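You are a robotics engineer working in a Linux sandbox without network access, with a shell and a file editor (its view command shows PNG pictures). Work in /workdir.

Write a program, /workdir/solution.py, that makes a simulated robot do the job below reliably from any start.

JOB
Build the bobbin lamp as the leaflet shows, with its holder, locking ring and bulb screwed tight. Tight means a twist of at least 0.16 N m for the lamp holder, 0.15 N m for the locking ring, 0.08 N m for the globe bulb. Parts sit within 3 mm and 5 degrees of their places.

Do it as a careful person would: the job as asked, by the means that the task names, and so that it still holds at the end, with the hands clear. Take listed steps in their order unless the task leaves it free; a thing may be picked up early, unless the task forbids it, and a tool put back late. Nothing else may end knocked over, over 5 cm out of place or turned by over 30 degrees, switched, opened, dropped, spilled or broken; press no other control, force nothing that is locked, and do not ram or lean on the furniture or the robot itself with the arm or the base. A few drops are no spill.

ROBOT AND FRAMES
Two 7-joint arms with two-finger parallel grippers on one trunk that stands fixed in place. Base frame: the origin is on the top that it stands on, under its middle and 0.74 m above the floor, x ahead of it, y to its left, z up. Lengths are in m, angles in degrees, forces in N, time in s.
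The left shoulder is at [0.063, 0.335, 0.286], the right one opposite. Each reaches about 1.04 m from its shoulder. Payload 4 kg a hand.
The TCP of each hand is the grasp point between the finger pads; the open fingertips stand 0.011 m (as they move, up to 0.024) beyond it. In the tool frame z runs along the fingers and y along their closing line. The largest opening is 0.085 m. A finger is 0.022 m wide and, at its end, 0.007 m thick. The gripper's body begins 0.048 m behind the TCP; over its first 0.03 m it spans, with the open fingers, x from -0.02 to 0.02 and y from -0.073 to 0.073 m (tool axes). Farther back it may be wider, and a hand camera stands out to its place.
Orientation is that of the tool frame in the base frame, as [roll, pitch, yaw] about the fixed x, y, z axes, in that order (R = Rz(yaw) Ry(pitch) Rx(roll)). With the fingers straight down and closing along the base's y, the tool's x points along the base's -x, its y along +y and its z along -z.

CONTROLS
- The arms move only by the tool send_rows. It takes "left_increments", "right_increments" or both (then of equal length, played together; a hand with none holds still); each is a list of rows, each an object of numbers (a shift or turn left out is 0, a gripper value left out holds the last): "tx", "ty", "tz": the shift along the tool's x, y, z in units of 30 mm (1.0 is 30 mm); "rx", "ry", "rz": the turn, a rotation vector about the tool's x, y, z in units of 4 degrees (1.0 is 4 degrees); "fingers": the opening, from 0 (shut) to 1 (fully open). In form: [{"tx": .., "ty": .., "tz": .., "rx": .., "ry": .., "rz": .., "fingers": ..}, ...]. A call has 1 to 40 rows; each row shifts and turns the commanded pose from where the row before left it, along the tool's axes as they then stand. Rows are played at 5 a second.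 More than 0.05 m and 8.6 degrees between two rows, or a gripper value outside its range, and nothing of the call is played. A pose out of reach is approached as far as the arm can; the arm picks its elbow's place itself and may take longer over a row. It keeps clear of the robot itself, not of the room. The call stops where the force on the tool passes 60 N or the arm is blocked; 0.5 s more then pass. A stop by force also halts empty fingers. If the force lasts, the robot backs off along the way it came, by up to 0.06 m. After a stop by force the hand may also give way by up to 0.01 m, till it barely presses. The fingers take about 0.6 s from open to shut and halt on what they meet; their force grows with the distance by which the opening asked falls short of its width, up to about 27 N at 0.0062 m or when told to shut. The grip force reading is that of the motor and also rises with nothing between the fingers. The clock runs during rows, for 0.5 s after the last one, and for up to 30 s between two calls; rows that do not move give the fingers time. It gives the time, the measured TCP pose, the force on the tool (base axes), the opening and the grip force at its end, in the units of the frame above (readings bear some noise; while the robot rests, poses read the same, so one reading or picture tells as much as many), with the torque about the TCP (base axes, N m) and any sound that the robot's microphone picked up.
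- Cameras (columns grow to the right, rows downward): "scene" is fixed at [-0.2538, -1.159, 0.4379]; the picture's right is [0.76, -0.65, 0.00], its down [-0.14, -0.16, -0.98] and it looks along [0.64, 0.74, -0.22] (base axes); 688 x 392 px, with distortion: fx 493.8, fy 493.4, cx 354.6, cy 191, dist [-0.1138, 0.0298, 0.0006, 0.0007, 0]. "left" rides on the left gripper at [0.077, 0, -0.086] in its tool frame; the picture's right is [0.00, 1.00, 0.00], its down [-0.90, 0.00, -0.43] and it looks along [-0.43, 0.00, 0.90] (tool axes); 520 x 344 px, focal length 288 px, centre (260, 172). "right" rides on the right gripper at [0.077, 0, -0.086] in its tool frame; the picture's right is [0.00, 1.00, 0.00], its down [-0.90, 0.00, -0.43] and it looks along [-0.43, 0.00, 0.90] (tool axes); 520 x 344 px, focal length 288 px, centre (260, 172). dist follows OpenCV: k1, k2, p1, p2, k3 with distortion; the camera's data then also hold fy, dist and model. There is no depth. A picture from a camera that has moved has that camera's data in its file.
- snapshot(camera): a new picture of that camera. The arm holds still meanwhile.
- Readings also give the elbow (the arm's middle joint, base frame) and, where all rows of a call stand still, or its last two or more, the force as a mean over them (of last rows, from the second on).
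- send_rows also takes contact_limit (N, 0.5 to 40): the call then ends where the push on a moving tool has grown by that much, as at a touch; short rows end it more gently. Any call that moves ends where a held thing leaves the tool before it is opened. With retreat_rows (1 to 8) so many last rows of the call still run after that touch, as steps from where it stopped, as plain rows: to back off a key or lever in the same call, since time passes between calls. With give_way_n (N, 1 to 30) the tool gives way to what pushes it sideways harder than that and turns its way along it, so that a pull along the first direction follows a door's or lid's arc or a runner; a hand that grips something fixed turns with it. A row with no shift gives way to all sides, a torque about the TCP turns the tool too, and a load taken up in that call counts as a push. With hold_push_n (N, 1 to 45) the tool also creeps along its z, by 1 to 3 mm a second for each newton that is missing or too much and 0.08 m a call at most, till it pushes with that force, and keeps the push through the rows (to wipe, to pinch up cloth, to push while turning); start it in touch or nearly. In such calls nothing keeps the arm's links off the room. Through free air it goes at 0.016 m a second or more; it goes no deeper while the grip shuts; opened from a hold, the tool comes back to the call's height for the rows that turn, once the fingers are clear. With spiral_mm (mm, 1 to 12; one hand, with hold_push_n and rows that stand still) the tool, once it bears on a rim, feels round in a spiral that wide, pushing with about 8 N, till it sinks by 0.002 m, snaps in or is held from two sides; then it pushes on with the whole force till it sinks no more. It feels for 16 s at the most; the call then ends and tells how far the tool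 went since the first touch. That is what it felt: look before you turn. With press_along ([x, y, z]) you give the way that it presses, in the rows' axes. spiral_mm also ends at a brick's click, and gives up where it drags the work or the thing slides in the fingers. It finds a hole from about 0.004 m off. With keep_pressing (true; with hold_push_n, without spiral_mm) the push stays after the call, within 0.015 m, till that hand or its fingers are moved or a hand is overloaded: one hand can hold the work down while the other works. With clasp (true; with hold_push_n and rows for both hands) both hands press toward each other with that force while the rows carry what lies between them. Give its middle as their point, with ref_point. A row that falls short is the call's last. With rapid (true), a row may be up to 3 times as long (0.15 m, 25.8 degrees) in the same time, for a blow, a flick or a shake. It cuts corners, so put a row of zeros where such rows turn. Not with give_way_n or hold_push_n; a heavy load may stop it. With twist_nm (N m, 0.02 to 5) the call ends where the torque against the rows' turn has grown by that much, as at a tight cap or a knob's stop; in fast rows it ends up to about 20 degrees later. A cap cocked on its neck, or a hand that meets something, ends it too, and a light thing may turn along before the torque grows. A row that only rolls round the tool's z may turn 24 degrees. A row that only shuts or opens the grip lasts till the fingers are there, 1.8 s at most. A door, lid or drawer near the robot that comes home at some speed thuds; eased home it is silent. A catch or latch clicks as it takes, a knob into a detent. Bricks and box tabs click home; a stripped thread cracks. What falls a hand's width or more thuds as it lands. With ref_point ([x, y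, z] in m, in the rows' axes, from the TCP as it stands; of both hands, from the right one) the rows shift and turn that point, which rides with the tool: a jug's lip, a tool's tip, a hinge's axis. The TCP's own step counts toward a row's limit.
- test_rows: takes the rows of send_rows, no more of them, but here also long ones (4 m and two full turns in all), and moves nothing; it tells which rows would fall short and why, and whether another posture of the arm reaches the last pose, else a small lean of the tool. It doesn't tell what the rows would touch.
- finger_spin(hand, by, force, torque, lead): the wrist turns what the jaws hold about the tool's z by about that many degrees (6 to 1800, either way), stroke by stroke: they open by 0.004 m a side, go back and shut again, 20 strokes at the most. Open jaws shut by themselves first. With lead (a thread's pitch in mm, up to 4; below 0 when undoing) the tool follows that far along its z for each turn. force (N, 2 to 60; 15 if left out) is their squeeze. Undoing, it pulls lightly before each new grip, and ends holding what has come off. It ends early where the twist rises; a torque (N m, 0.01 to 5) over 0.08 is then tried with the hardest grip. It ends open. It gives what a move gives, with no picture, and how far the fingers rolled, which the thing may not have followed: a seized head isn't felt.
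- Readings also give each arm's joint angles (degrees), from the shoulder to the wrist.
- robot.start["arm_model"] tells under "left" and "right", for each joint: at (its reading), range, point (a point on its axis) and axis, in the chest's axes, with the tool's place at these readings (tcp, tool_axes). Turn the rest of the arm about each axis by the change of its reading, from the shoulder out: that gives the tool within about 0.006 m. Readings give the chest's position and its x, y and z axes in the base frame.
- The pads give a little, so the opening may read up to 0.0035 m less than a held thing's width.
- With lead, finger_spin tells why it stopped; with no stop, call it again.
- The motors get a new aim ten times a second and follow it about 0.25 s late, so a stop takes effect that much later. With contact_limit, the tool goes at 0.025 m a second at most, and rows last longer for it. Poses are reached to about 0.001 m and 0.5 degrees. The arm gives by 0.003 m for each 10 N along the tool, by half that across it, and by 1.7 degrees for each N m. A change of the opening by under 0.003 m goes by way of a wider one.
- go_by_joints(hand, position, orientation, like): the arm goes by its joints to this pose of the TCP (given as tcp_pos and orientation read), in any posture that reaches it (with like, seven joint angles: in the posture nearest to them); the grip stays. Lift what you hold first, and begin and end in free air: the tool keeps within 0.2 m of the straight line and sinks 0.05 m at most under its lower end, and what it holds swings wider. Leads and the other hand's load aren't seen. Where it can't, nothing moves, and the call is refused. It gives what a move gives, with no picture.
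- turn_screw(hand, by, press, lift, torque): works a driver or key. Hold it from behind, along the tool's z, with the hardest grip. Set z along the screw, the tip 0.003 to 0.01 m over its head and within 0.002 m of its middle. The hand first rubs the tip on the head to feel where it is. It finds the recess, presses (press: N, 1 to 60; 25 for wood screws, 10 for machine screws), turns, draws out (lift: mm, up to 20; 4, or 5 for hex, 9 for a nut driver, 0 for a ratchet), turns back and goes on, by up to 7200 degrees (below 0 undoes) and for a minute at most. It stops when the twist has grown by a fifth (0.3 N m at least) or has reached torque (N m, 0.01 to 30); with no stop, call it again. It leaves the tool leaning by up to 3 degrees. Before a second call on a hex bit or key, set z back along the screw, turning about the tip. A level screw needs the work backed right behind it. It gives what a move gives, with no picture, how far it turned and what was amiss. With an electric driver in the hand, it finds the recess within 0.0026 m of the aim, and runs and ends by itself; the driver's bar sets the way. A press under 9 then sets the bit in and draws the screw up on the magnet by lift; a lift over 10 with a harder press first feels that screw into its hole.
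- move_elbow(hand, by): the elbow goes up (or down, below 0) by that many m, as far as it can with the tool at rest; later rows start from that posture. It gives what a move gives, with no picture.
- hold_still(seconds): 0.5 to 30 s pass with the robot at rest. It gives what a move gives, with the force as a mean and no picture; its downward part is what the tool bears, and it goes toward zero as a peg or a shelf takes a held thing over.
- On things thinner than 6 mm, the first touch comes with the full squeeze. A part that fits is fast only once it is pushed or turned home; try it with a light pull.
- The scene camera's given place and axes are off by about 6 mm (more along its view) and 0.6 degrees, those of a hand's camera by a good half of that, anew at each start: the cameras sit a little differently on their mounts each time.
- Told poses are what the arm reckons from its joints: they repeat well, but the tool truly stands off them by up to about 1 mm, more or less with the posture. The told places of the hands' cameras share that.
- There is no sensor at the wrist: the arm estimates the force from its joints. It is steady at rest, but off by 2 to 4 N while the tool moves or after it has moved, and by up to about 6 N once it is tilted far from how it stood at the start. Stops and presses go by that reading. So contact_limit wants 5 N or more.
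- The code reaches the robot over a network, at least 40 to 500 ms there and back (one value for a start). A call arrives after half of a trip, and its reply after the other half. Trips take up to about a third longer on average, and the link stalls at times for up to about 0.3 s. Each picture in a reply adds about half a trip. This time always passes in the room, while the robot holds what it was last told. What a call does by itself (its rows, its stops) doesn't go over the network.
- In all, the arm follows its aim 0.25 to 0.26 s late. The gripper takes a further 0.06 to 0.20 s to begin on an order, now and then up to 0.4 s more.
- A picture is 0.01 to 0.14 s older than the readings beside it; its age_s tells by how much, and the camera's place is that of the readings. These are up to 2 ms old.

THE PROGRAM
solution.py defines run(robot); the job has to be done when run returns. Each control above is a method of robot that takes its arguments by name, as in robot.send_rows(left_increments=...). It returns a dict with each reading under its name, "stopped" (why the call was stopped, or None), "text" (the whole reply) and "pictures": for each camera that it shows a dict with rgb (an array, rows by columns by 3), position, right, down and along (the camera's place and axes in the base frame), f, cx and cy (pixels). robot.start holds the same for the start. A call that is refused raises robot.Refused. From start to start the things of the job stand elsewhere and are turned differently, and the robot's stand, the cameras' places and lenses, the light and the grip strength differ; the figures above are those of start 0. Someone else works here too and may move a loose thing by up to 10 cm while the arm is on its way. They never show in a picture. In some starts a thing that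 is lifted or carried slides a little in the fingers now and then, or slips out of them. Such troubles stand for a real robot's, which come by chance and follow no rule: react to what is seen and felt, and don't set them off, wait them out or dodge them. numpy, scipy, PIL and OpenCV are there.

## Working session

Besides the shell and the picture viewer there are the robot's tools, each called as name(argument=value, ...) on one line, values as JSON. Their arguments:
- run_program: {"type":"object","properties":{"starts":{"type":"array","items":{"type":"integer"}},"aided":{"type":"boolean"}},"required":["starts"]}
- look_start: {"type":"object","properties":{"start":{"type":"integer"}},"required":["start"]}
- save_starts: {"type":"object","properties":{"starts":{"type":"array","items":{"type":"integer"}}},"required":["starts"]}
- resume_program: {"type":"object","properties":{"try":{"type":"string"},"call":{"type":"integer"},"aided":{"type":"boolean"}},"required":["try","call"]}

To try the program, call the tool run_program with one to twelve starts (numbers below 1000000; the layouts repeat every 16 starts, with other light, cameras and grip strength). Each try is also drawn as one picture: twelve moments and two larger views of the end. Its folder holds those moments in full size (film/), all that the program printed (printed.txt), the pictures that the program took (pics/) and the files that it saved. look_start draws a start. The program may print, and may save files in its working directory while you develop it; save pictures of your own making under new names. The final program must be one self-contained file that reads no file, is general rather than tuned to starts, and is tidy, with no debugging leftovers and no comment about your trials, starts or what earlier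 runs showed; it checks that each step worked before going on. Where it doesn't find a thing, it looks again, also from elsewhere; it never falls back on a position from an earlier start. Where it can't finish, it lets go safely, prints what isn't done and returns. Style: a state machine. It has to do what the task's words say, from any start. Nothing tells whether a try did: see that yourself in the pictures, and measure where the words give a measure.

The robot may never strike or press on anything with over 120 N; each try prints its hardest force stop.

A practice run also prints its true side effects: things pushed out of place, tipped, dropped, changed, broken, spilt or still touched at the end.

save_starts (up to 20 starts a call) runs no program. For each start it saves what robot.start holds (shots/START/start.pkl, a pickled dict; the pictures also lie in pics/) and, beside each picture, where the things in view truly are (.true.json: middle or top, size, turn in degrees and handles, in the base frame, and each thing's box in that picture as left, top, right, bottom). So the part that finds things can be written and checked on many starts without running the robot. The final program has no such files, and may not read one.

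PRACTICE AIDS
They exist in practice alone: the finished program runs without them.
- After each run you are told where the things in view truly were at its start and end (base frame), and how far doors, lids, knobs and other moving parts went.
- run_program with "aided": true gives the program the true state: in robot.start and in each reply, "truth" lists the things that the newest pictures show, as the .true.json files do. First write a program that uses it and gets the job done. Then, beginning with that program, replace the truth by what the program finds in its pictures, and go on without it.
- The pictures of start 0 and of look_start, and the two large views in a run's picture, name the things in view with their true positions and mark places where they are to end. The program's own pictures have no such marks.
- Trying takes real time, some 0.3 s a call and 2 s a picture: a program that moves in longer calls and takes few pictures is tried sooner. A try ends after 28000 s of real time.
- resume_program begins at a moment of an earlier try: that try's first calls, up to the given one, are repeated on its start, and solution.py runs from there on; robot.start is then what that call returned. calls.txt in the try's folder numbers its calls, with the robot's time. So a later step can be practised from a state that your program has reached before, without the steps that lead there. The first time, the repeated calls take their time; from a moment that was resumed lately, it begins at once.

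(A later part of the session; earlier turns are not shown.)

run_program(starts=[52,237,255,259,232,211,266,241,214,224,252,54], aided=true)

```text
start 52: the program ran to its end; ended at 855 s after 305 calls; force stops 0; side effects: none; picture: runs/031_start52/film.png
truly, at the start (base frame, m): wooden bobbin middle [0.188, -0.208, 0.022], turned -171.0 degrees; brass spacer middle [0.45, -0.276, 0.024], turned 0.0 degrees; wooden bobbin middle [0.588, -0.052, 0.022], turned -3.0 degrees; brass spacer middle [0.39, -0.276, 0.024], turned 0.0 degrees; wooden bobbin middle [0.692, -0.145, 0.022], turned 89.0 degrees; brass spacer middle [0.33, -0.276, 0.024], turned 0.0 degrees; wooden bobbin middle [0.535, -0.289, 0.022], turned -81.0 degrees; brass spacer middle [0.27, -0.276, 0.024], turned 0.0 degrees; wooden bobbin middle [0.247, -0.056, 0.022], turned 69.0 degrees; neck collar middle [0.648, -0.058, 0.018], turned 108.0 degrees; leaf shade middle [0.972, -0.097, 0.059], turned -9.0 degrees; lamp holder middle [0.6, -0.285, 0.041], turned -2.0 degrees; locking ring middle [0.925, -0.247, 0.018], turned -49.0 degrees; globe bulb middle [0.621, -0.353, 0.038], turned -71.0 degrees; lamp leaflet middle [0.553, 0.161, 0.133], turned 2.0 degrees; lamp board middle [0.58, -0.181, 0.015], turned 0.0 degrees
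truly, at the end (base frame, m): wooden bobbin middle [0.58, -0.151, 0.05], turned 65.0 degrees; brass spacer middle [0.581, -0.151, 0.064], turned 33.0 degrees; wooden bobbin middle [0.581, -0.151, 0.078], turned -57.0 degrees; brass spacer middle [0.58, -0.151, 0.092], turned 9.0 degrees; wooden bobbin middle [0.58, -0.152, 0.106], turned 133.0 degrees; brass spacer middle [0.58, -0.152, 0.119], turned -1.0 degrees; wooden bobbin middle [0.58, -0.152, 0.133], turned -79.0 degrees; brass spacer middle [0.581, -0.151, 0.147], turned 3.0 degrees; wooden bobbin middle [0.58, -0.151, 0.161], turned 61.0 degrees; neck collar middle [0.581, -0.151, 0.177], turned 100.0 degrees; leaf shade middle [0.58, -0.151, 0.241], turned 80.0 degrees; lamp holder middle [0.58, -0.151, 0.214], turned 0.0 degrees; globe bulb middle [0.58, -0.151, 0.263], turned -23.0 degrees; lamp leaflet middle [0.553, 0.161, 0.133], turned 2.0 degrees; lamp plinth middle [0.58, -0.151, 0.103], turned -3.0 degrees
The lamp is built.

start 237: the program ran to its end; ended at 871 s after 307 calls; force stops 0; side effects: none; picture: runs/031_start237/film.png
truly, at the start (base frame, m): wooden bobbin middle [0.172, -0.273, 0.019], turned -9.0 degrees; brass spacer middle [0.45, -0.276, 0.024], turned 0.0 degrees; wooden bobbin middle [0.391, -0.1, 0.022], turned -4.0 degrees; brass spacer middle [0.39, -0.276, 0.024], turned 0.0 degrees; wooden bobbin middle [0.488, -0.341, 0.017], turned 0.0 degrees; brass spacer middle [0.33, -0.276, 0.024], turned 0.0 degrees; wooden bobbin middle [0.302, -0.036, 0.022], turned -12.0 degrees; brass spacer middle [0.27, -0.276, 0.024], turned 0.0 degrees; wooden bobbin middle [0.181, -0.109, 0.022], turned 5.0 degrees; neck collar middle [0.636,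 -0.317, 0.018], turned 50.0 degrees; leaf shade middle [0.903, -0.272, 0.061], turned -131.0 degrees; lamp holder middle [0.524, 0.043, 0.019], turned -1.0 degrees; locking ring middle [0.69, -0.153, 0.018], turned -109.0 degrees; globe bulb middle [0.537, -0.274, 0.05], turned 22.0 degrees; lamp plinth middle [0.58, -0.151, 0.103], turned 0.0 degrees; lamp leaflet middle [0.632, 0.19, 0.133], turned 11.0 degrees
truly, at the end (base frame, m): wooden bobbin middle [0.58, -0.151, 0.05], turned -108.0 degrees; brass spacer middle [0.58, -0.151, 0.064], turned -26.0 degrees; wooden bobbin middle [0.58, -0.151, 0.078], turned -19.0 degrees; brass spacer middle [0.579, -0.151, 0.092], turned 0.0 degrees; wooden bobbin middle [0.58, -0.151, 0.106], turned 110.0 degrees; brass spacer middle [0.58, -0.151, 0.119], turned 4.0 degrees; wooden bobbin middle [0.579, -0.15, 0.133], turned -30.0 degrees; brass spacer middle [0.58, -0.151, 0.147], turned 5.0 degrees; wooden bobbin middle [0.579, -0.151, 0.161], turned -33.0 degrees; neck collar middle [0.58, -0.151, 0.177], turned 50.0 degrees; leaf shade middle [0.58, -0.151, 0.241], turned -92.0 degrees; lamp holder middle [0.58, -0.151, 0.214], turned 18.0 degrees; locking ring middle [0.58, -0.151, 0.226], turned -122.0 degrees; globe bulb middle [0.58, -0.151, 0.263], turned 48.0 degrees; lamp leaflet middle [0.632, 0.19, 0.133], turned 11.0 degrees; lamp plinth middle [0.58, -0.151, 0.103], turned -3.0 degrees
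The lamp is built.

start 255: the program ran to its end; ended at 866 s after 307 calls; force stops 0; side effects: none; picture: runs/031_start255/film.png
truly, at the start (base frame, m): wooden bobbin middle [0.398, -0.016, 0.016], turned -175.0 degrees; brass spacer middle [0.45, -0.276, 0.024], turned 0.0 degrees; wooden bobbin middle [0.225, -0.117, 0.022], turned 64.0 degrees; brass spacer middle [0.39, -0.276, 0.024], turned 0.0 degrees; wooden bobbin middle [0.212, -0.264, 0.022], turned -45.0 degrees; brass spacer middle [0.33, -0.276, 0.024], turned 0.0 degrees; wooden bobbin middle [0.361, -0.09, 0.022], turned -8.0 degrees; brass spacer middle [0.27, -0.276, 0.024], turned 0.0 degrees; wooden bobbin middle [0.244, -0.02, 0.016], turned 41.0 degrees; neck collar middle [0.556, -0.053, 0.018], turned -20.0 degrees; leaf shade middle [0.958, -0.074, 0.058], turned -149.0 degrees; lamp holder middle [0.872, -0.321, 0.041], turned -155.0 degrees; locking ring middle [0.62, -0.263, 0.018], turned -150.0 degrees; globe bulb middle [0.528, -0.289, 0.05], turned -32.0 degrees; lamp leaflet middle [0.541, 0.169, 0.133], turned -12.0 degrees; lamp plinth middle [0.58, -0.151, 0.103], turned 0.0 degrees
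truly, at the end (base frame, m): wooden bobbin middle [0.58, -0.151, 0.05], turned 119.0 degrees; brass spacer middle [0.58, -0.151, 0.064], turned -1.0 degrees; wooden bobbin middle [0.58, -0.151, 0.078], turned 38.0 degrees; brass spacer middle [0.579, -0.151, 0.092], turned 22.0 degrees; wooden bobbin middle [0.58, -0.151, 0.106], turned 0.0 degrees; brass spacer middle [0.58, -0.152, 0.119], turned -18.0 degrees; wooden bobbin middle [0.579, -0.151, 0.133], turned -17.0 degrees; brass spacer middle [0.58, -0.151, 0.147], turned 5.0 degrees; wooden bobbin middle [0.58, -0.151, 0.161], turned -15.0 degrees; neck collar middle [0.58, -0.151, 0.177], turned -74.0 degrees; leaf shade middle [0.58, -0.151, 0.241], turned -61.0 degrees; locking ring middle [0.58, -0.151, 0.226], turned 159.0 degrees; globe bulb middle [0.58, -0.151, 0.263], turned 63.0 degrees; lamp leaflet middle [0.541, 0.169, 0.133], turned -12.0 degrees; lamp plinth middle [0.58, -0.151, 0.103], turned -3.0 degrees
lamp holder: it slipped out of the fingers
The lamp is built.

start 259: the program ran to its end; ended at 783 s after 289 calls; force stops 0; side effects: none; picture: runs/031_start259/film.png
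truly, at the start (base frame, m): wooden bobbin middle [0.201, -0.269, 0.022], turned 80.0 degrees; brass spacer middle [0.45, -0.276, 0.024], turned 0.0 degrees; wooden bobbin middle [0.185, -0.139, 0.022], turned -46.0 degrees; brass spacer middle [0.39, -0.276, 0.024], turned 0.0 degrees; wooden bobbin middle [0.265, -0.034, 0.022], turned -21.0 degrees; brass spacer middle [0.33, -0.276, 0.024], turned 0.0 degrees; wooden bobbin middle [0.598, -0.359, 0.01], turned 155.0 degrees; brass spacer middle [0.27, -0.276, 0.024], turned 0.0 degrees; wooden bobbin middle [0.429, -0.011, 0.01], turned 128.0 degrees; neck collar middle [0.257, -0.33, 0.018], turned -40.0 degrees; leaf shade middle [0.937, -0.203, 0.061], turned -88.0 degrees; lamp holder middle [0.69, -0.344, 0.029], turned -138.0 degrees; locking ring middle [0.746, -0.087, 0.018], turned -9.0 degrees; globe bulb middle [0.584, -0.043, 0.05], turned -127.0 degrees; lamp plinth middle [0.58, -0.151, 0.103], turned 0.0 degrees; lamp leaflet middle [0.634, 0.139, 0.133], turned 1.0 degrees
truly, at the end (base frame, m): wooden bobbin middle [0.58, -0.152, 0.05], turned -10.0 degrees; brass spacer middle [0.581, -0.151, 0.064], turned -14.0 degrees; wooden bobbin middle [0.58, -0.151, 0.078], turned -31.0 degrees; brass spacer middle [0.58, -0.152, 0.092], turned -22.0 degrees; wooden bobbin middle [0.581, -0.151, 0.106], turned -28.0 degrees; brass spacer middle [0.581, -0.151, 0.119], turned 2.0 degrees; wooden bobbin middle [0.58, -0.152, 0.133], turned -110.0 degrees; brass spacer middle [0.581, -0.151, 0.147], turned 4.0 degrees; wooden bobbin middle [0.58, -0.152, 0.161], turned 45.0 degrees; leaf shade middle [0.58, -0.151, 0.241], turned -56.0 degrees; lamp holder middle [0.58, -0.151, 0.214], turned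 -156.0 degrees; locking ring middle [0.58, -0.151, 0.226], turned 10.0 degrees; globe bulb middle [0.58, -0.151, 0.263], turned -113.0 degrees; lamp leaflet middle [0.634, 0.139, 0.133], turned 1.0 degrees; lamp plinth middle [0.58, -0.151, 0.103], turned -3.0 degrees
The lamp is built.

start 232: the program ran to its end; ended at 779 s after 292 calls; force stops 0; side effects: none; picture: runs/031_start232/film.png
truly, at the start (base frame, m): wooden bobbin middle [0.694, -0.081, 0.022], turned -114.0 degrees; brass spacer middle [0.45, -0.276, 0.024], turned 0.0 degrees; wooden bobbin middle [0.537, -0.04, 0.022], turned -178.0 degrees; brass spacer middle [0.39, -0.276, 0.024], turned 0.0 degrees; wooden bobbin middle [0.197, -0.187, 0.022], turned 55.0 degrees; brass spacer middle [0.33, -0.276, 0.024], turned 0.0 degrees; wooden bobbin middle [0.26, -0.02, 0.016], turned 125.0 degrees; brass spacer middle [0.27, -0.276, 0.024], turned 0.0 degrees; wooden bobbin middle [0.528, -0.343, 0.016], turned -77.0 degrees; neck collar middle [0.339, -0.064, 0.018], turned -169.0 degrees; leaf shade middle [0.975, -0.135, 0.061], turned 69.0 degrees; lamp holder middle [0.519, -0.27, 0.041], turned 110.0 degrees; locking ring middle [0.861, -0.302, 0.018], turned 44.0 degrees; globe bulb middle [0.634, -0.35, 0.038], turned -86.0 degrees; lamp leaflet middle [0.499, 0.164, 0.133], turned -2.0 degrees; lamp board middle [0.58, -0.181, 0.015], turned 0.0 degrees
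truly, at the end (base frame, m): wooden bobbin middle [0.58, -0.151, 0.05], turned -124.0 degrees; brass spacer middle [0.579, -0.151, 0.064], turned -30.0 degrees; wooden bobbin middle [0.58, -0.152, 0.078], turned 161.0 degrees; brass spacer middle [0.58, -0.152, 0.092], turned -2.0 degrees; wooden bobbin middle [0.581, -0.152, 0.106], turned 72.0 degrees; brass spacer middle [0.581, -0.152, 0.119], turned -18.0 degrees; wooden bobbin middle [0.58, -0.152, 0.133], turned 24.0 degrees; brass spacer middle [0.58, -0.152, 0.147], turned 2.0 degrees; wooden bobbin middle [0.58, -0.152, 0.161], turned -7.0 degrees; neck collar middle [0.58, -0.152, 0.177], turned 166.0 degrees; leaf shade middle [0.58, -0.151, 0.241], turned 105.0 degrees; lamp holder middle [0.58, -0.151, 0.214], turned 112.0 degrees; globe bulb middle [0.58, -0.151, 0.263], turned -79.0 degrees; lamp leaflet middle [0.499, 0.164, 0.133], turned -2.0 degrees; lamp plinth middle [0.58, -0.151, 0.103], turned -3.0 degrees
The lamp is built.

start 211: the program ran to its end; ended at 792 s after 292 calls; force stops 0; side effects: none; picture: runs/031_start211/film.png
truly, at the start (base frame, m): wooden bobbin middle [0.201, -0.269, 0.022], turned 80.0 degrees; brass spacer middle [0.45, -0.276, 0.024], turned 0.0 degrees; wooden bobbin middle [0.185, -0.139, 0.022], turned -46.0 degrees; brass spacer middle [0.39, -0.276, 0.024], turned 0.0 degrees; wooden bobbin middle [0.265, -0.034, 0.022], turned -21.0 degrees; brass spacer middle [0.33, -0.276, 0.024], turned 0.0 degrees; wooden bobbin middle [0.598, -0.359, 0.01], turned 155.0 degrees; brass spacer middle [0.27, -0.276, 0.024], turned 0.0 degrees; wooden bobbin middle [0.429, -0.011, 0.01], turned 128.0 degrees; neck collar middle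 [0.257, -0.33, 0.018], turned -39.0 degrees; leaf shade middle [0.937, -0.203, 0.061], turned -88.0 degrees; lamp holder middle [0.69, -0.344, 0.029], turned -138.0 degrees; locking ring middle [0.746, -0.087, 0.018], turned -9.0 degrees; globe bulb middle [0.584, -0.043, 0.05], turned -127.0 degrees; lamp leaflet middle [0.634, 0.139, 0.133], turned 1.0 degrees; lamp plinth middle [0.58, -0.151, 0.103], turned 0.0 degrees
truly, at the end (base frame, m): wooden bobbin middle [0.579, -0.151, 0.05], turned -13.0 degrees; brass spacer middle [0.579, -0.151, 0.064], turned 16.0 degrees; wooden bobbin middle [0.58, -0.151, 0.078], turned -27.0 degrees; brass spacer middle [0.579, -0.151, 0.092], turned -19.0 degrees; wooden bobbin middle [0.579, -0.151, 0.106], turned -20.0 degrees; brass spacer middle [0.579, -0.151, 0.119], turned 5.0 degrees; wooden bobbin middle [0.579, -0.151, 0.133], turned 88.0 degrees; brass spacer middle [0.579, -0.152, 0.147], turned 36.0 degrees; wooden bobbin middle [0.58, -0.152, 0.161], turned 50.0 degrees; leaf shade middle [0.58, -0.151, 0.241], turned -57.0 degrees; lamp holder middle [0.58, -0.151, 0.214], turned -156.0 degrees; locking ring middle [0.58, -0.151, 0.226], turned 18.0 degrees; globe bulb middle [0.58, -0.151, 0.263], turned 16.0 degrees; lamp leaflet middle [0.634, 0.139, 0.133], turned 1.0 degrees; lamp plinth middle [0.58, -0.151, 0.103], turned -3.0 degrees
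The lamp is built.

start 266: the program ran to its end; ended at 760 s after 288 calls; force stops 0; side effects: none; picture: runs/031_start266/film.png
truly, at the start (base frame, m): wooden bobbin middle [0.398, -0.075, 0.022], turned -68.0 degrees; brass spacer middle [0.45, -0.276, 0.024], turned 0.0 degrees; wooden bobbin middle [0.185, -0.295, 0.022], turned -76.0 degrees; brass spacer middle [0.39, -0.276, 0.024], turned 0.0 degrees; wooden bobbin middle [0.64, -0.038, 0.022], turned 107.0 degrees; brass spacer middle [0.33, -0.276, 0.024], turned 0.0 degrees; wooden bobbin middle [0.48, -0.015, 0.015], turned 128.0 degrees; brass spacer middle [0.27, -0.276, 0.024], turned 0.0 degrees; wooden bobbin middle [0.24, -0.189, 0.022], turned 136.0 degrees; neck collar middle [0.46, -0.318, 0.018], turned -93.0 degrees; leaf shade middle [0.932, -0.121, 0.061], turned -85.0 degrees; lamp holder middle [0.485, -0.109, 0.041], turned -93.0 degrees; locking ring middle [0.733, -0.265, 0.018], turned -139.0 degrees; globe bulb middle [0.788, -0.148, 0.05], turned -85.0 degrees; lamp leaflet middle [0.693, 0.158, 0.133], turned 8.0 degrees; lamp plinth middle [0.58, -0.151, 0.103], turned 0.0 degrees
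truly, at the end (base frame, m): wooden bobbin middle [0.58, -0.151, 0.05], turned -162.0 degrees; brass spacer middle [0.581, -0.151, 0.064], turned 57.0 degrees; wooden bobbin middle [0.58, -0.152, 0.078], turned -143.0 degrees; brass spacer middle [0.58, -0.151, 0.092], turned 14.0 degrees; wooden bobbin middle [0.581, -0.151, 0.106], turned 104.0 degrees; brass spacer middle [0.58, -0.151, 0.119], turned 4.0 degrees; wooden bobbin middle [0.581, -0.152, 0.133], turned 10.0 degrees; brass spacer middle [0.58, -0.152, 0.147], turned 0.0 degrees; wooden bobbin middle [0.58, -0.152, 0.161], turned 119.0 degrees; neck collar middle [0.58, -0.152, 0.177], turned -93.0 degrees; leaf shade middle [0.58, -0.151, 0.241], turned -109.0 degrees; lamp holder middle [0.58, -0.151, 0.214], turned -101.0 degrees; locking ring middle [0.58, -0.151, 0.226], turned -149.0 degrees; globe bulb middle [0.58, -0.151, 0.263], turned -79.0 degrees; lamp plinth middle [0.58, -0.151, 0.103], turned -3.0 degrees
The lamp is built.

start 241: the program ran to its end; ended at 815 s after 296 calls; force stops 0; side effects: none; picture: runs/031_start241/film.png
truly, at the start (base frame, m): wooden bobbin middle [0.21, -0.263, 0.022], turned -176.0 degrees; brass spacer middle [0.45, -0.276, 0.024], turned 0.0 degrees; wooden bobbin middle [0.459, -0.108, 0.022], turned 61.0 degrees; brass spacer middle [0.39, -0.276, 0.024], turned 0.0 degrees; wooden bobbin middle [0.658, -0.341, 0.017], turned 0.0 degrees; brass spacer middle [0.33, -0.276, 0.024], turned 0.0 degrees; wooden bobbin middle [0.561, -0.34, 0.017], turned 18.0 degrees; brass spacer middle [0.27, -0.276, 0.024], turned 0.0 degrees; wooden bobbin middle [0.326, -0.094, 0.022], turned -27.0 degrees; neck collar middle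 [0.26, -0.362, 0.006], turned 154.0 degrees; leaf shade middle [0.866, -0.072, 0.061], turned -105.0 degrees; lamp holder middle [0.732, -0.344, 0.029], turned 67.0 degrees; locking ring middle [0.698, -0.082, 0.018], turned -145.0 degrees; globe bulb middle [0.546, -0.254, 0.05], turned -117.0 degrees; lamp leaflet middle [0.578, 0.212, 0.133], turned 8.0 degrees; lamp plinth middle [0.58, -0.151, 0.103], turned 0.0 degrees
truly, at the end (base frame, m): wooden bobbin middle [0.58, -0.151, 0.05], turned 73.0 degrees; brass spacer middle [0.58, -0.151, 0.064], turned 10.0 degrees; wooden bobbin middle [0.58, -0.15, 0.078], turned 30.0 degrees; brass spacer middle [0.58, -0.151, 0.092], turned 11.0 degrees; wooden bobbin middle [0.58, -0.151, 0.106], turned 110.0 degrees; brass spacer middle [0.581, -0.151, 0.119], turned -19.0 degrees; wooden bobbin middle [0.581, -0.15, 0.133], turned 103.0 degrees; brass spacer middle [0.58, -0.15, 0.147], turned 6.0 degrees; wooden bobbin middle [0.58, -0.15, 0.161], turned -20.0 degrees; leaf shade middle [0.58, -0.151, 0.241], turned -101.0 degrees; lamp holder middle [0.58, -0.151, 0.214], turned 49.0 degrees; locking ring middle [0.58, -0.151, 0.226], turned -171.0 degrees; globe bulb middle [0.58, -0.151, 0.263], turned -131.0 degrees; lamp leaflet middle [0.578, 0.212, 0.133], turned 8.0 degrees; lamp plinth middle [0.58, -0.151, 0.103], turned -3.0 degrees
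The lamp is built.

start 214: the program ran to its end; ended at 715 s after 287 calls; force stops 0; side effects: none; picture: runs/031_start214/film.png
truly, at the start (base frame, m): wooden bobbin middle [0.187, -0.244, 0.022], turned 160.0 degrees; brass spacer middle [0.45, -0.276, 0.024], turned 0.0 degrees; wooden bobbin middle [0.372, -0.074, 0.022], turned -98.0 degrees; brass spacer middle [0.39, -0.276, 0.024], turned 0.0 degrees; wooden bobbin middle [0.464, -0.208, 0.022], turned -27.0 degrees; brass spacer middle [0.33, -0.276, 0.024], turned 0.0 degrees; wooden bobbin middle [0.469, -0.111, 0.022], turned 108.0 degrees; brass spacer middle [0.27, -0.276, 0.024], turned 0.0 degrees; wooden bobbin middle [0.367, -0.172, 0.022], turned -175.0 degrees; neck collar middle [0.249, -0.235, 0.018], turned 83.0 degrees; leaf shade middle [0.9, -0.241, 0.061], turned 117.0 degrees; lamp holder middle [0.602, -0.365, 0.029], turned -180.0 degrees; locking ring middle [0.682, -0.027, 0.016], turned 150.0 degrees; globe bulb middle [0.528, -0.317, 0.05], turned 179.0 degrees; lamp leaflet middle [0.653, 0.147, 0.133], turned 0.0 degrees; lamp plinth middle [0.58, -0.151, 0.103], turned 0.0 degrees
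truly, at the end (base frame, m): wooden bobbin middle [0.58, -0.151, 0.05], turned 72.0 degrees; brass spacer middle [0.58, -0.151, 0.064], turned 12.0 degrees; wooden bobbin middle [0.58, -0.152, 0.078], turned -116.0 degrees; brass spacer middle [0.58, -0.151, 0.092], turned 9.0 degrees; wooden bobbin middle [0.58, -0.152, 0.106], turned -36.0 degrees; brass spacer middle [0.579, -0.151, 0.119], turned 7.0 degrees; wooden bobbin middle [0.58, -0.151, 0.133], turned 101.0 degrees; brass spacer middle [0.58, -0.152, 0.147], turned 51.0 degrees; wooden bobbin middle [0.58, -0.152, 0.161], turned 147.0 degrees; leaf shade middle [0.58, -0.151, 0.241], turned 154.0 degrees; locking ring middle [0.58, -0.151, 0.226], turned 90.0 degrees; globe bulb middle [0.58, -0.151, 0.263], turned -171.0 degrees; lamp plinth middle [0.58, -0.151, 0.103], turned -3.0 degrees; lamp leaflet middle [0.653, 0.147, 0.133], turned 0.0 degrees
The lamp is built.

start 224: the program ran to its end; ended at 827 s after 309 calls; force stops 0; side effects: none; picture: runs/031_start224/film.png
truly, at the start (base frame, m): wooden bobbin middle [0.533, -0.025, 0.02], turned 65.0 degrees; brass spacer middle [0.45, -0.276, 0.024], turned 0.0 degrees; wooden bobbin middle [0.28, -0.048, 0.022], turned 160.0 degrees; brass spacer middle [0.39, -0.276, 0.024], turned 0.0 degrees; wooden bobbin middle [0.366, -0.133, 0.022], turned 138.0 degrees; brass spacer middle [0.33, -0.276, 0.024], turned 0.0 degrees; wooden bobbin middle [0.646, -0.29, 0.022], turned -61.0 degrees; brass spacer middle [0.27, -0.276, 0.024], turned 0.0 degrees; wooden bobbin middle [0.391, -0.022, 0.017], turned -178.0 degrees; neck collar middle [0.483, -0.368, 0.006], turned 142.0 degrees; leaf shade middle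 [0.943, -0.081, 0.06], turned -38.0 degrees; lamp holder middle [0.911, -0.246, 0.041], turned 13.0 degrees; locking ring middle [0.515, -0.299, 0.018], turned 39.0 degrees; globe bulb middle [0.624, -0.046, 0.05], turned 7.0 degrees; lamp leaflet middle [0.605, 0.18, 0.133], turned 2.0 degrees; lamp plinth middle [0.58, -0.151, 0.103], turned 0.0 degrees
truly, at the end (base frame, m): wooden bobbin middle [0.58, -0.151, 0.05], turned 125.0 degrees; brass spacer middle [0.581, -0.151, 0.064], turned 13.0 degrees; wooden bobbin middle [0.581, -0.151, 0.078], turned 163.0 degrees; brass spacer middle [0.581, -0.151, 0.092], turned 13.0 degrees; wooden bobbin middle [0.581, -0.151, 0.106], turned 163.0 degrees; brass spacer middle [0.581, -0.151, 0.119], turned 15.0 degrees; wooden bobbin middle [0.58, -0.15, 0.133], turned -57.0 degrees; brass spacer middle [0.58, -0.151, 0.147], turned 7.0 degrees; wooden bobbin middle [0.58, -0.15, 0.161], turned 73.0 degrees; neck collar middle [0.58, -0.15, 0.177], turned 163.0 degrees; leaf shade middle [0.58, -0.151, 0.241], turned -8.0 degrees; lamp holder middle [0.58, -0.151, 0.214], turned 17.0 degrees; locking ring middle [0.58, -0.151, 0.226], turned 113.0 degrees; globe bulb middle [0.624, -0.046, 0.05], turned 7.0 degrees; lamp leaflet middle [0.605, 0.18, 0.133], turned 2.0 degrees; lamp plinth middle [0.58, -0.151, 0.103], turned -3.0 degrees
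globe bulb: no free grasp, looking again
globe bulb: no free grasp, looking again
globe bulb: no free grasp, looking again
globe bulb: no free grasp, looking again
globe bulb: no free grasp, looking again
globe bulb: no free grasp, looking again
globe bulb: no free grasp, looking again
globe bulb: no free grasp, looking again
globe bulb: no free grasp, looking again
globe bulb: no free grasp, looking again
globe bulb: no free grasp, looking again
Stopped, as the globe bulb went wrong too often. Not done: globe bulb.

start 252: the program ran to its end; ended at 914 s after 355 calls; force stops 0; side effects: none; picture: runs/031_start252/film.png
truly, at the start (base frame, m): wooden bobbin middle [0.46, -0.02, 0.018], turned -68.0 degrees; brass spacer middle [0.45, -0.276, 0.024], turned 0.0 degrees; wooden bobbin middle [0.195, -0.163, 0.022], turned -99.0 degrees; brass spacer middle [0.39, -0.276, 0.024], turned 0.0 degrees; wooden bobbin middle [0.296, -0.117, 0.022], turned 58.0 degrees; brass spacer middle [0.33, -0.276, 0.024], turned 0.0 degrees; wooden bobbin middle [0.516, -0.353, 0.01], turned -147.0 degrees; brass spacer middle [0.27, -0.276, 0.024], turned 0.0 degrees; wooden bobbin middle [0.405, -0.328, 0.022], turned -71.0 degrees; neck collar middle [0.212, -0.105, 0.018], turned -55.0 degrees; leaf shade middle [0.92, -0.063, 0.06], turned -99.0 degrees; lamp holder middle [0.582, -0.33, 0.041], turned 108.0 degrees; locking ring middle [0.824, -0.258, 0.018], turned -95.0 degrees; globe bulb middle [0.536, -0.046, 0.05], turned 102.0 degrees; lamp leaflet middle [0.561, 0.142, 0.133], turned 6.0 degrees; lamp plinth middle [0.58, -0.151, 0.103], turned 0.0 degrees
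truly, at the end (base frame, m): wooden bobbin middle [0.579, -0.15, 0.05], turned -58.0 degrees; brass spacer middle [0.579, -0.15, 0.064], turned 2.0 degrees; wooden bobbin middle [0.579, -0.15, 0.078], turned -82.0 degrees; brass spacer middle [0.58, -0.151, 0.092], turned -13.0 degrees; wooden bobbin middle [0.58, -0.151, 0.106], turned 42.0 degrees; brass spacer middle [0.58, -0.151, 0.119], turned 6.0 degrees; wooden bobbin middle [0.58, -0.15, 0.133], turned 134.0 degrees; brass spacer middle [0.58, -0.15, 0.147], turned 4.0 degrees; wooden bobbin middle [0.579, -0.15, 0.161], turned -69.0 degrees; neck collar middle [0.58, -0.15, 0.177], turned -83.0 degrees; leaf shade middle [0.58, -0.151, 0.241], turned -72.0 degrees; lamp holder middle [0.58, -0.151, 0.214], turned 109.0 degrees; globe bulb middle [0.58, -0.151, 0.263], turned 31.0 degrees; lamp leaflet middle [0.561, 0.142, 0.133], turned 6.0 degrees; lamp plinth middle [0.58, -0.151, 0.103], turned -3.0 degrees
The lamp is built.

start 54: the program ran to its end; ended at 796 s after 324 calls; force stops 0; side effects: none; picture: runs/031_start54/film.png
truly, at the start (base frame, m): wooden bobbin middle [0.187, -0.244, 0.022], turned 160.0 degrees; brass spacer middle [0.45, -0.276, 0.024], turned 0.0 degrees; wooden bobbin middle [0.372, -0.074, 0.022], turned -98.0 degrees; brass spacer middle [0.39, -0.276, 0.024], turned 0.0 degrees; wooden bobbin middle [0.464, -0.208, 0.022], turned -27.0 degrees; brass spacer middle [0.33, -0.276, 0.024], turned 0.0 degrees; wooden bobbin middle [0.469, -0.111, 0.022], turned 108.0 degrees; brass spacer middle [0.27, -0.276, 0.024], turned 0.0 degrees; wooden bobbin middle [0.367, -0.172, 0.022], turned -175.0 degrees; neck collar middle [0.249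, -0.235, 0.018], turned 83.0 degrees; leaf shade middle [0.9, -0.241, 0.061], turned 117.0 degrees; lamp holder middle [0.602, -0.365, 0.029], turned -180.0 degrees; locking ring middle [0.682, -0.027, 0.016], turned 150.0 degrees; globe bulb middle [0.528, -0.317, 0.05], turned 179.0 degrees; lamp leaflet middle [0.653, 0.147, 0.133], turned 0.0 degrees; lamp plinth middle [0.58, -0.151, 0.103], turned 0.0 degrees
truly, at the end (base frame, m): wooden bobbin middle [0.58, -0.151, 0.05], turned 98.0 degrees; brass spacer middle [0.58, -0.152, 0.064], turned 31.0 degrees; wooden bobbin middle [0.581, -0.152, 0.078], turned -106.0 degrees; brass spacer middle [0.581, -0.151, 0.092], turned -7.0 degrees; wooden bobbin middle [0.58, -0.151, 0.106], turned -47.0 degrees; brass spacer middle [0.58, -0.151, 0.119], turned 0.0 degrees; wooden bobbin middle [0.58, -0.151, 0.133], turned 100.0 degrees; brass spacer middle [0.58, -0.152, 0.147], turned 49.0 degrees; wooden bobbin middle [0.581, -0.152, 0.161], turned 161.0 degrees; leaf shade middle [0.58, -0.151, 0.241], turned 145.0 degrees; lamp holder middle [0.58, -0.151, 0.214], turned -174.0 degrees; locking ring middle [0.58, -0.151, 0.226], turned 75.0 degrees; globe bulb middle [0.58, -0.151, 0.263], turned -173.0 degrees; lamp plinth middle [0.58, -0.151, 0.103], turned -3.0 degrees; lamp leaflet middle [0.653, 0.147, 0.133], turned 0.0 degrees
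shade: it slipped out of the fingers
The lamp is built.
```

```bash
cd /workdir && python dev/odd.py 031 | cut -c1-520; grep -n -A12 "CHOOSE bulb" runs/031_start224/log.txt | head -16 | cut -c1-160; for r in 026_start48 022_start16 031_start252 025_start28 025_start44 026_start51 031_start259 031_start211 026_start55; do echo $r; grep -A6 "CHOOSE bulb" runs/$r/log.txt | grep -E "plan|seen" | cut -c1-140; done
```

```text
211 roll 900,144,2,682,1,711,2 spirals 1 minsit 0.66 minload 0.54 | 
214 roll 900,144,1,723,2,720,2 spirals 0 minsit 0.67 minload 0.67 | 
224 roll 900,140,2,731,2 spirals 1 minsit 0.61 minload 0.66 | search<choose:bul#264 !no free grasp, looking again search<approach:bul#288 !no free grasp, looking again search<approach:bul#290 !no free grasp, looking again search<approach:bul#292 !no free grasp, looking again search<approach:bul#294 !no free grasp, looking again search<approach:bul#296 !no free grasp, looking again search<approach:bul#298 !no free grasp, looking again search<approach:bul#300 !no free grasp, looking again search<approach:bul#302 !no 
232 roll 900,143,1,721,1,720,1 spirals 0 minsit 0.58 minload 0.59 | approach<approach:gre#127 approach<approach:pin#166
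237 roll 800,270,1,721,2,717,1 spirals 1 minsit 0.62 minload 0.66 | 97    #36 sits False (0.0,0.0,0.0) o0.00 v0.00 f0. set_down<carry:rin#254 search<set_down:rin#258
241 roll 900,144,1,732,2,710,2 spirals 3 minsit 0.64 minload 0.49 | approach<close_in:cre#58 approach<approach:gre#132
252 roll 900,144,2,731,2,701,1 spirals 1 minsit 0.66 minload 0.68 | heard: thud:bul approach<close_in:bul#271 set_down<carry:bul#280 search<set_down:bul#284 set_down<carry:bul#295 search<set_down:bul#299 set_down<carry:bul#310 search<set_down:bul#314 set_down<carry:bul#325 search<set_down:bul#329
255 roll 890,181,1,730,2,720,1 spirals 1 minsit 0.65 minload 0.66 | recover<grasp:hol#208 !it slipped out of the fingers search<recover:hol#210
259 roll 900,143,1,721,1,710,2 spirals 1 minsit 0.61 minload 0.71 | 
266 roll 900,143,1,721,1,721,2 spirals 0 minsit 0.61 minload 0.56 | 
52 roll 900,144,2,840,120,84,1,721,1 spirals 4 minsit 0.62 minload 0.46 | approach<close_in:rin#247 search<approach:rin#249
54 roll 900,144,2,720,1,721,2 spirals 0 minsit 0.62 minload 0.66 | approach<close_in:blu#22 approach<approach:blu#24 approach<approach:pin#170 recover<grasp:sha#238 !it slipped out of the fingers search<recover:sha#240 set_down<carry:rin#271 search<set_down:rin#275
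238:  713 CHOOSE bulb #264 
239-  713 SEARCH bulb #264 
240:  790 CHOOSE bulb #288 q3=-11
241-  790 APPROACH bulb #288 q3=-11
242-  790    NO PLAN
243-  790   !! FAILED no free grasp, looking again
244-  790 SEARCH bulb #288 q3=-11
245:  794 CHOOSE bulb #290 q3=-16
246-  794 APPROACH bulb #290 q3=-16
247-  794    NO PLAN
248-  794   !! FAILED no free grasp, looking again
249-  794 SEARCH bulb #290 q3=-16
250:  797 CHOOSE bulb #292 q3=-16
251-  797 APPROACH bulb #292 q3=-16
252-  797    NO PLAN
253-  797   !! FAILED no free grasp, looking again
026_start48
  810    plan a20 roll73 held(0.0,0.0,13.3) way(-0.1,0.3,0.9)
  817    #366 seen True (625,-46,65) s0.67 err(0.7,-0.2,-0.0) tilt 0/0
  818    #368 seen True (625,-46,65) s0.56 err(0.5,-0.4,0.2) tilt 0/0
022_start16
  591    plan a50 roll133 held(0.0,0.0,13.3) way(-0.9,0.3,0.3)
  599    #268 seen True (627,-48,65) s0.70 err(2.9,-1.8,0.3) tilt 0/0
  601    #270 seen True (625,-47,66) s0.66 err(0.9,-1.0,0.8) tilt 0/0
  601    plan a40 roll123 held(0.0,0.0,13.3) way(-0.8,0.5,0.4)
031_start252
  661    plan a20 roll89 held(0.0,0.0,13.3) way(-0.2,0.3,0.9)
  669    #268 seen True (536,-47,65) s0.77 err(0.0,-0.6,0.0) tilt 0/0
  669    plan a20 roll69 held(0.0,0.0,13.3) way(-0.1,0.3,0.9)
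  710    #288 seen True (759,-80,34) s0.69 err(-0.2,-0.0,2.1) tilt 79/73
  712    #290 seen True (759,-80,35) s0.69 err(-0.1,0.3,2.5) tilt 77/73
  734    plan a70 roll6 held(0.0,0.0,13.3) way(0.0,0.0,1.0)
  738    #303 seen True (760,-81,34) s0.69 err(-0.4,0.3,2.4) tilt 80/73
  740    #305 seen True (760,-81,34) s0.69 err(-0.4,0.4,2.6) tilt 80/73
  765    #318 seen True (758,-81,34) s0.70 err(-0.1,-0.0,2.5) tilt 81/73
  765    plan a70 roll4 held(0.0,0.0,13.3) way(0.0,0.0,1.0)
  768    #320 seen True (759,-81,34) s0.70 err(-0.1,0.0,1.6) tilt 76/73
  768    plan a70 roll6 held(0.0,0.0,13.3) way(0.0,0.0,1.0)
  790    plan a60 roll13 held(3.0,0.0,16.3) way(0.0,0.0,1.0)
  794    #333 seen True (759,-81,33) s0.69 err(-0.1,0.1,1.2) tilt 78/73
  796    #335 seen True (759,-81,34) s0.69 err(-0.0,0.2,1.5) tilt 76/73
  796    plan a60 roll12 held(3.0,0.0,13.3) way(0.0,0.0,1.0)
025_start28
  650    plan a20 roll59 held(0.0,0.0,13.3) way(0.0,0.3,0.9)
  655    #270 seen True (536,-46,65) s0.73 err(0.3,-0.4,0.0) tilt 0/0
  657    #272 seen True (537,-47,65) s0.60 err(0.6,-0.8,0.5) tilt 0/0
025_start44
  696    plan a20 roll89 held(0.0,0.0,13.3) way(-0.2,0.3,0.9)
  704    #274 seen True (538,-47,65) s0.73 err(1.7,-1.0,0.0) tilt 0/0
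  704    plan a20 roll69 held(0.0,0.0,13.3) way(-0.1,0.3,0.9)
  707    #276 seen True (537,-46,66) s0.69 err(1.1,-0.4,0.7) tilt 0/0
026_start51
  731    plan a20 roll61 held(0.0,0.0,13.3) way(0.0,0.3,0.9)
  737    #303 seen True (584,-45,65) s0.60 err(-0.5,-1.6,0.0) tilt 0/0
  740    #305 seen True (583,-44,66) s0.54 err(-0.5,-1.3,0.8) tilt 0/0
  756    plan a50 roll-97 held(0.0,0.0,13.3) way(-0.4,0.2,0.9)
  764    #317 seen True (542,12,26) s0.69 err(-1.1,-0.1,3.7) tilt 71/73
  764    plan a50 roll-98 held(3.0,0.0,13.3) way(-0.4,0.2,0.9)
  767    #319 seen True (543,12,24) s0.69 err(-0.2,-0.2,2.1) tilt 72/73
031_start259
  666    plan a20 roll61 held(0.0,0.0,13.3) way(0.0,0.3,0.9)
  672    #265 seen True (584,-44,65) s0.72 err(0.3,-1.1,-0.0) tilt 0/0
  674    #267 seen True (584,-44,66) s0.64 err(0.1,-0.8,0.7) tilt 0/0
031_start211
  655    plan a30 roll111 held(0.0,0.0,13.3) way(-0.4,0.3,0.9)
  669    #268 seen True (583,-44,65) s0.79 err(-0.8,-0.9,0.1) tilt 0/0
  671    #270 seen True (583,-44,65) s0.70 err(-0.7,-1.3,0.4) tilt 0/0
026_start55
  809    plan a10 roll11 held(0.0,0.0,13.3) way(0.0,0.0,1.0)
  817    #353 seen True (622,-22,53) s0.73 err(-1.5,-0.6,0.0) tilt 0/0
  819    #355 seen True (621,-21,54) s0.73 err(-1.5,-0.4,0.7) tilt 0/0
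```

```bash
cd /workdir && sed -n '/CHOOSE bulb/,$p' runs/031_start252/log.txt | head -42 | cut -c1-170; grep mount runs/031_start224/log.txt | cut -c1-300; SC=1 W=0 N=4 python dev/vw.py 031:252/268,270,273,275,278,288 031:224/288,290
```

```text
  661 CHOOSE bulb #266 
  661 APPROACH bulb #266 
  661    plan a20 roll89 held(0.0,0.0,13.3) way(-0.2,0.3,0.9)
  669    #268 seen True (536,-47,65) s0.77 err(0.0,-0.6,0.0) tilt 0/0
  669 CLOSE_IN bulb #268 q3=-19
  669    plan a20 roll69 held(0.0,0.0,13.3) way(-0.1,0.3,0.9)
  671    #269 send_rows (534.0,-34.0,113.2) F (-0.4,-0.4,-0.4) w56.8 q (35,52,-14,66,28,77,46) heard: thud 
  671    #270 seen False (462,-90,35) s0.35 err(1.3,5.4,7.4) tilt 96/73
  673 APPROACH bulb #271 q3=-14
  673    plan a90 roll4 held(0.0,0.0,13.3) way(-0.3,0.3,0.9)
  678    #273 seen True (459,-94,34) s0.67 err(-1.4,2.0,6.4) tilt 95/73
  678 CLOSE_IN bulb #273 
  678    plan a80 roll4 held(0.0,0.0,13.3) way(-0.4,0.1,0.9)
  681    #275 seen True (459,-93,34) s0.69 err(-2.2,1.9,9.5) tilt 107/73
  681    plan a100 roll0 held(0.0,0.0,13.3) way(-0.2,0.2,1.0)
  684 GRASP bulb #276 
  686    shut w42.9 off (0.1,-0.7,0.6)
  689 CARRY bulb #280 
  689 SET_DOWN bulb #280 
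  700    #282 send_rows (755.4,-79.2,47.7) F (1.0,0.8,2.8) w42.9 q (25,68,-1,40,16,64,-0) stopped in row 22: TOUCH 
  700    open at (179.2,70.4,35.0) F (1.0,0.8,2.8)
  703 SEARCH bulb #284 
  707 CHOOSE bulb #286 q3=-11
  707 APPROACH bulb #286 q3=-11
  710    #288 seen True (759,-80,34) s0.69 err(-0.2,-0.0,2.1) tilt 79/73
  710 CLOSE_IN bulb #288 
  712    #290 seen True (759,-80,35) s0.69 err(-0.1,0.3,2.5) tilt 77/73
  716 GRASP bulb #291 
  718    shut w43.1 off (-0.7,0.6,-0.1)
  721 CARRY bulb #295 
  721 SET_DOWN bulb #295 
  728    #297 send_rows (757.1,-79.2,47.3) F (1.3,0.6,2.0) w43.1 q (25,69,-1,37,14,66,0) stopped in row 21: TOUCH 
  728    open at (180.6,70.4,34.5) F (1.3,0.6,2.0)
  731 SEARCH bulb #299 
  734 CHOOSE bulb #301 q3=-10
  734 APPROACH bulb #301 q3=-10
  734    plan a70 roll6 held(0.0,0.0,13.3) way(0.0,0.0,1.0)
  738    #303 seen True (760,-81,34) s0.69 err(-0.4,0.3,2.4) tilt 80/73
  738 CLOSE_IN bulb #303 
  740    #305 seen True (760,-81,34) s0.69 err(-0.4,0.4,2.6) tilt 80/73
  744 GRASP bulb #306 
  746    shut w44.0 off (-0.3,0.9,1.2)
   36    mount (-1.5,1.2,-2.5,1.9,1.1,1.2) plinth (580.1,-150.1,0.0) rin:0.81 spa:0.78 spa:0.77 hol:0.75 red:0.74 spa:0.72 col:0.70 spa:0.70 cre:0.69 gre:0.66 sha:0.64 blu:0.62 pin:0.58
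```

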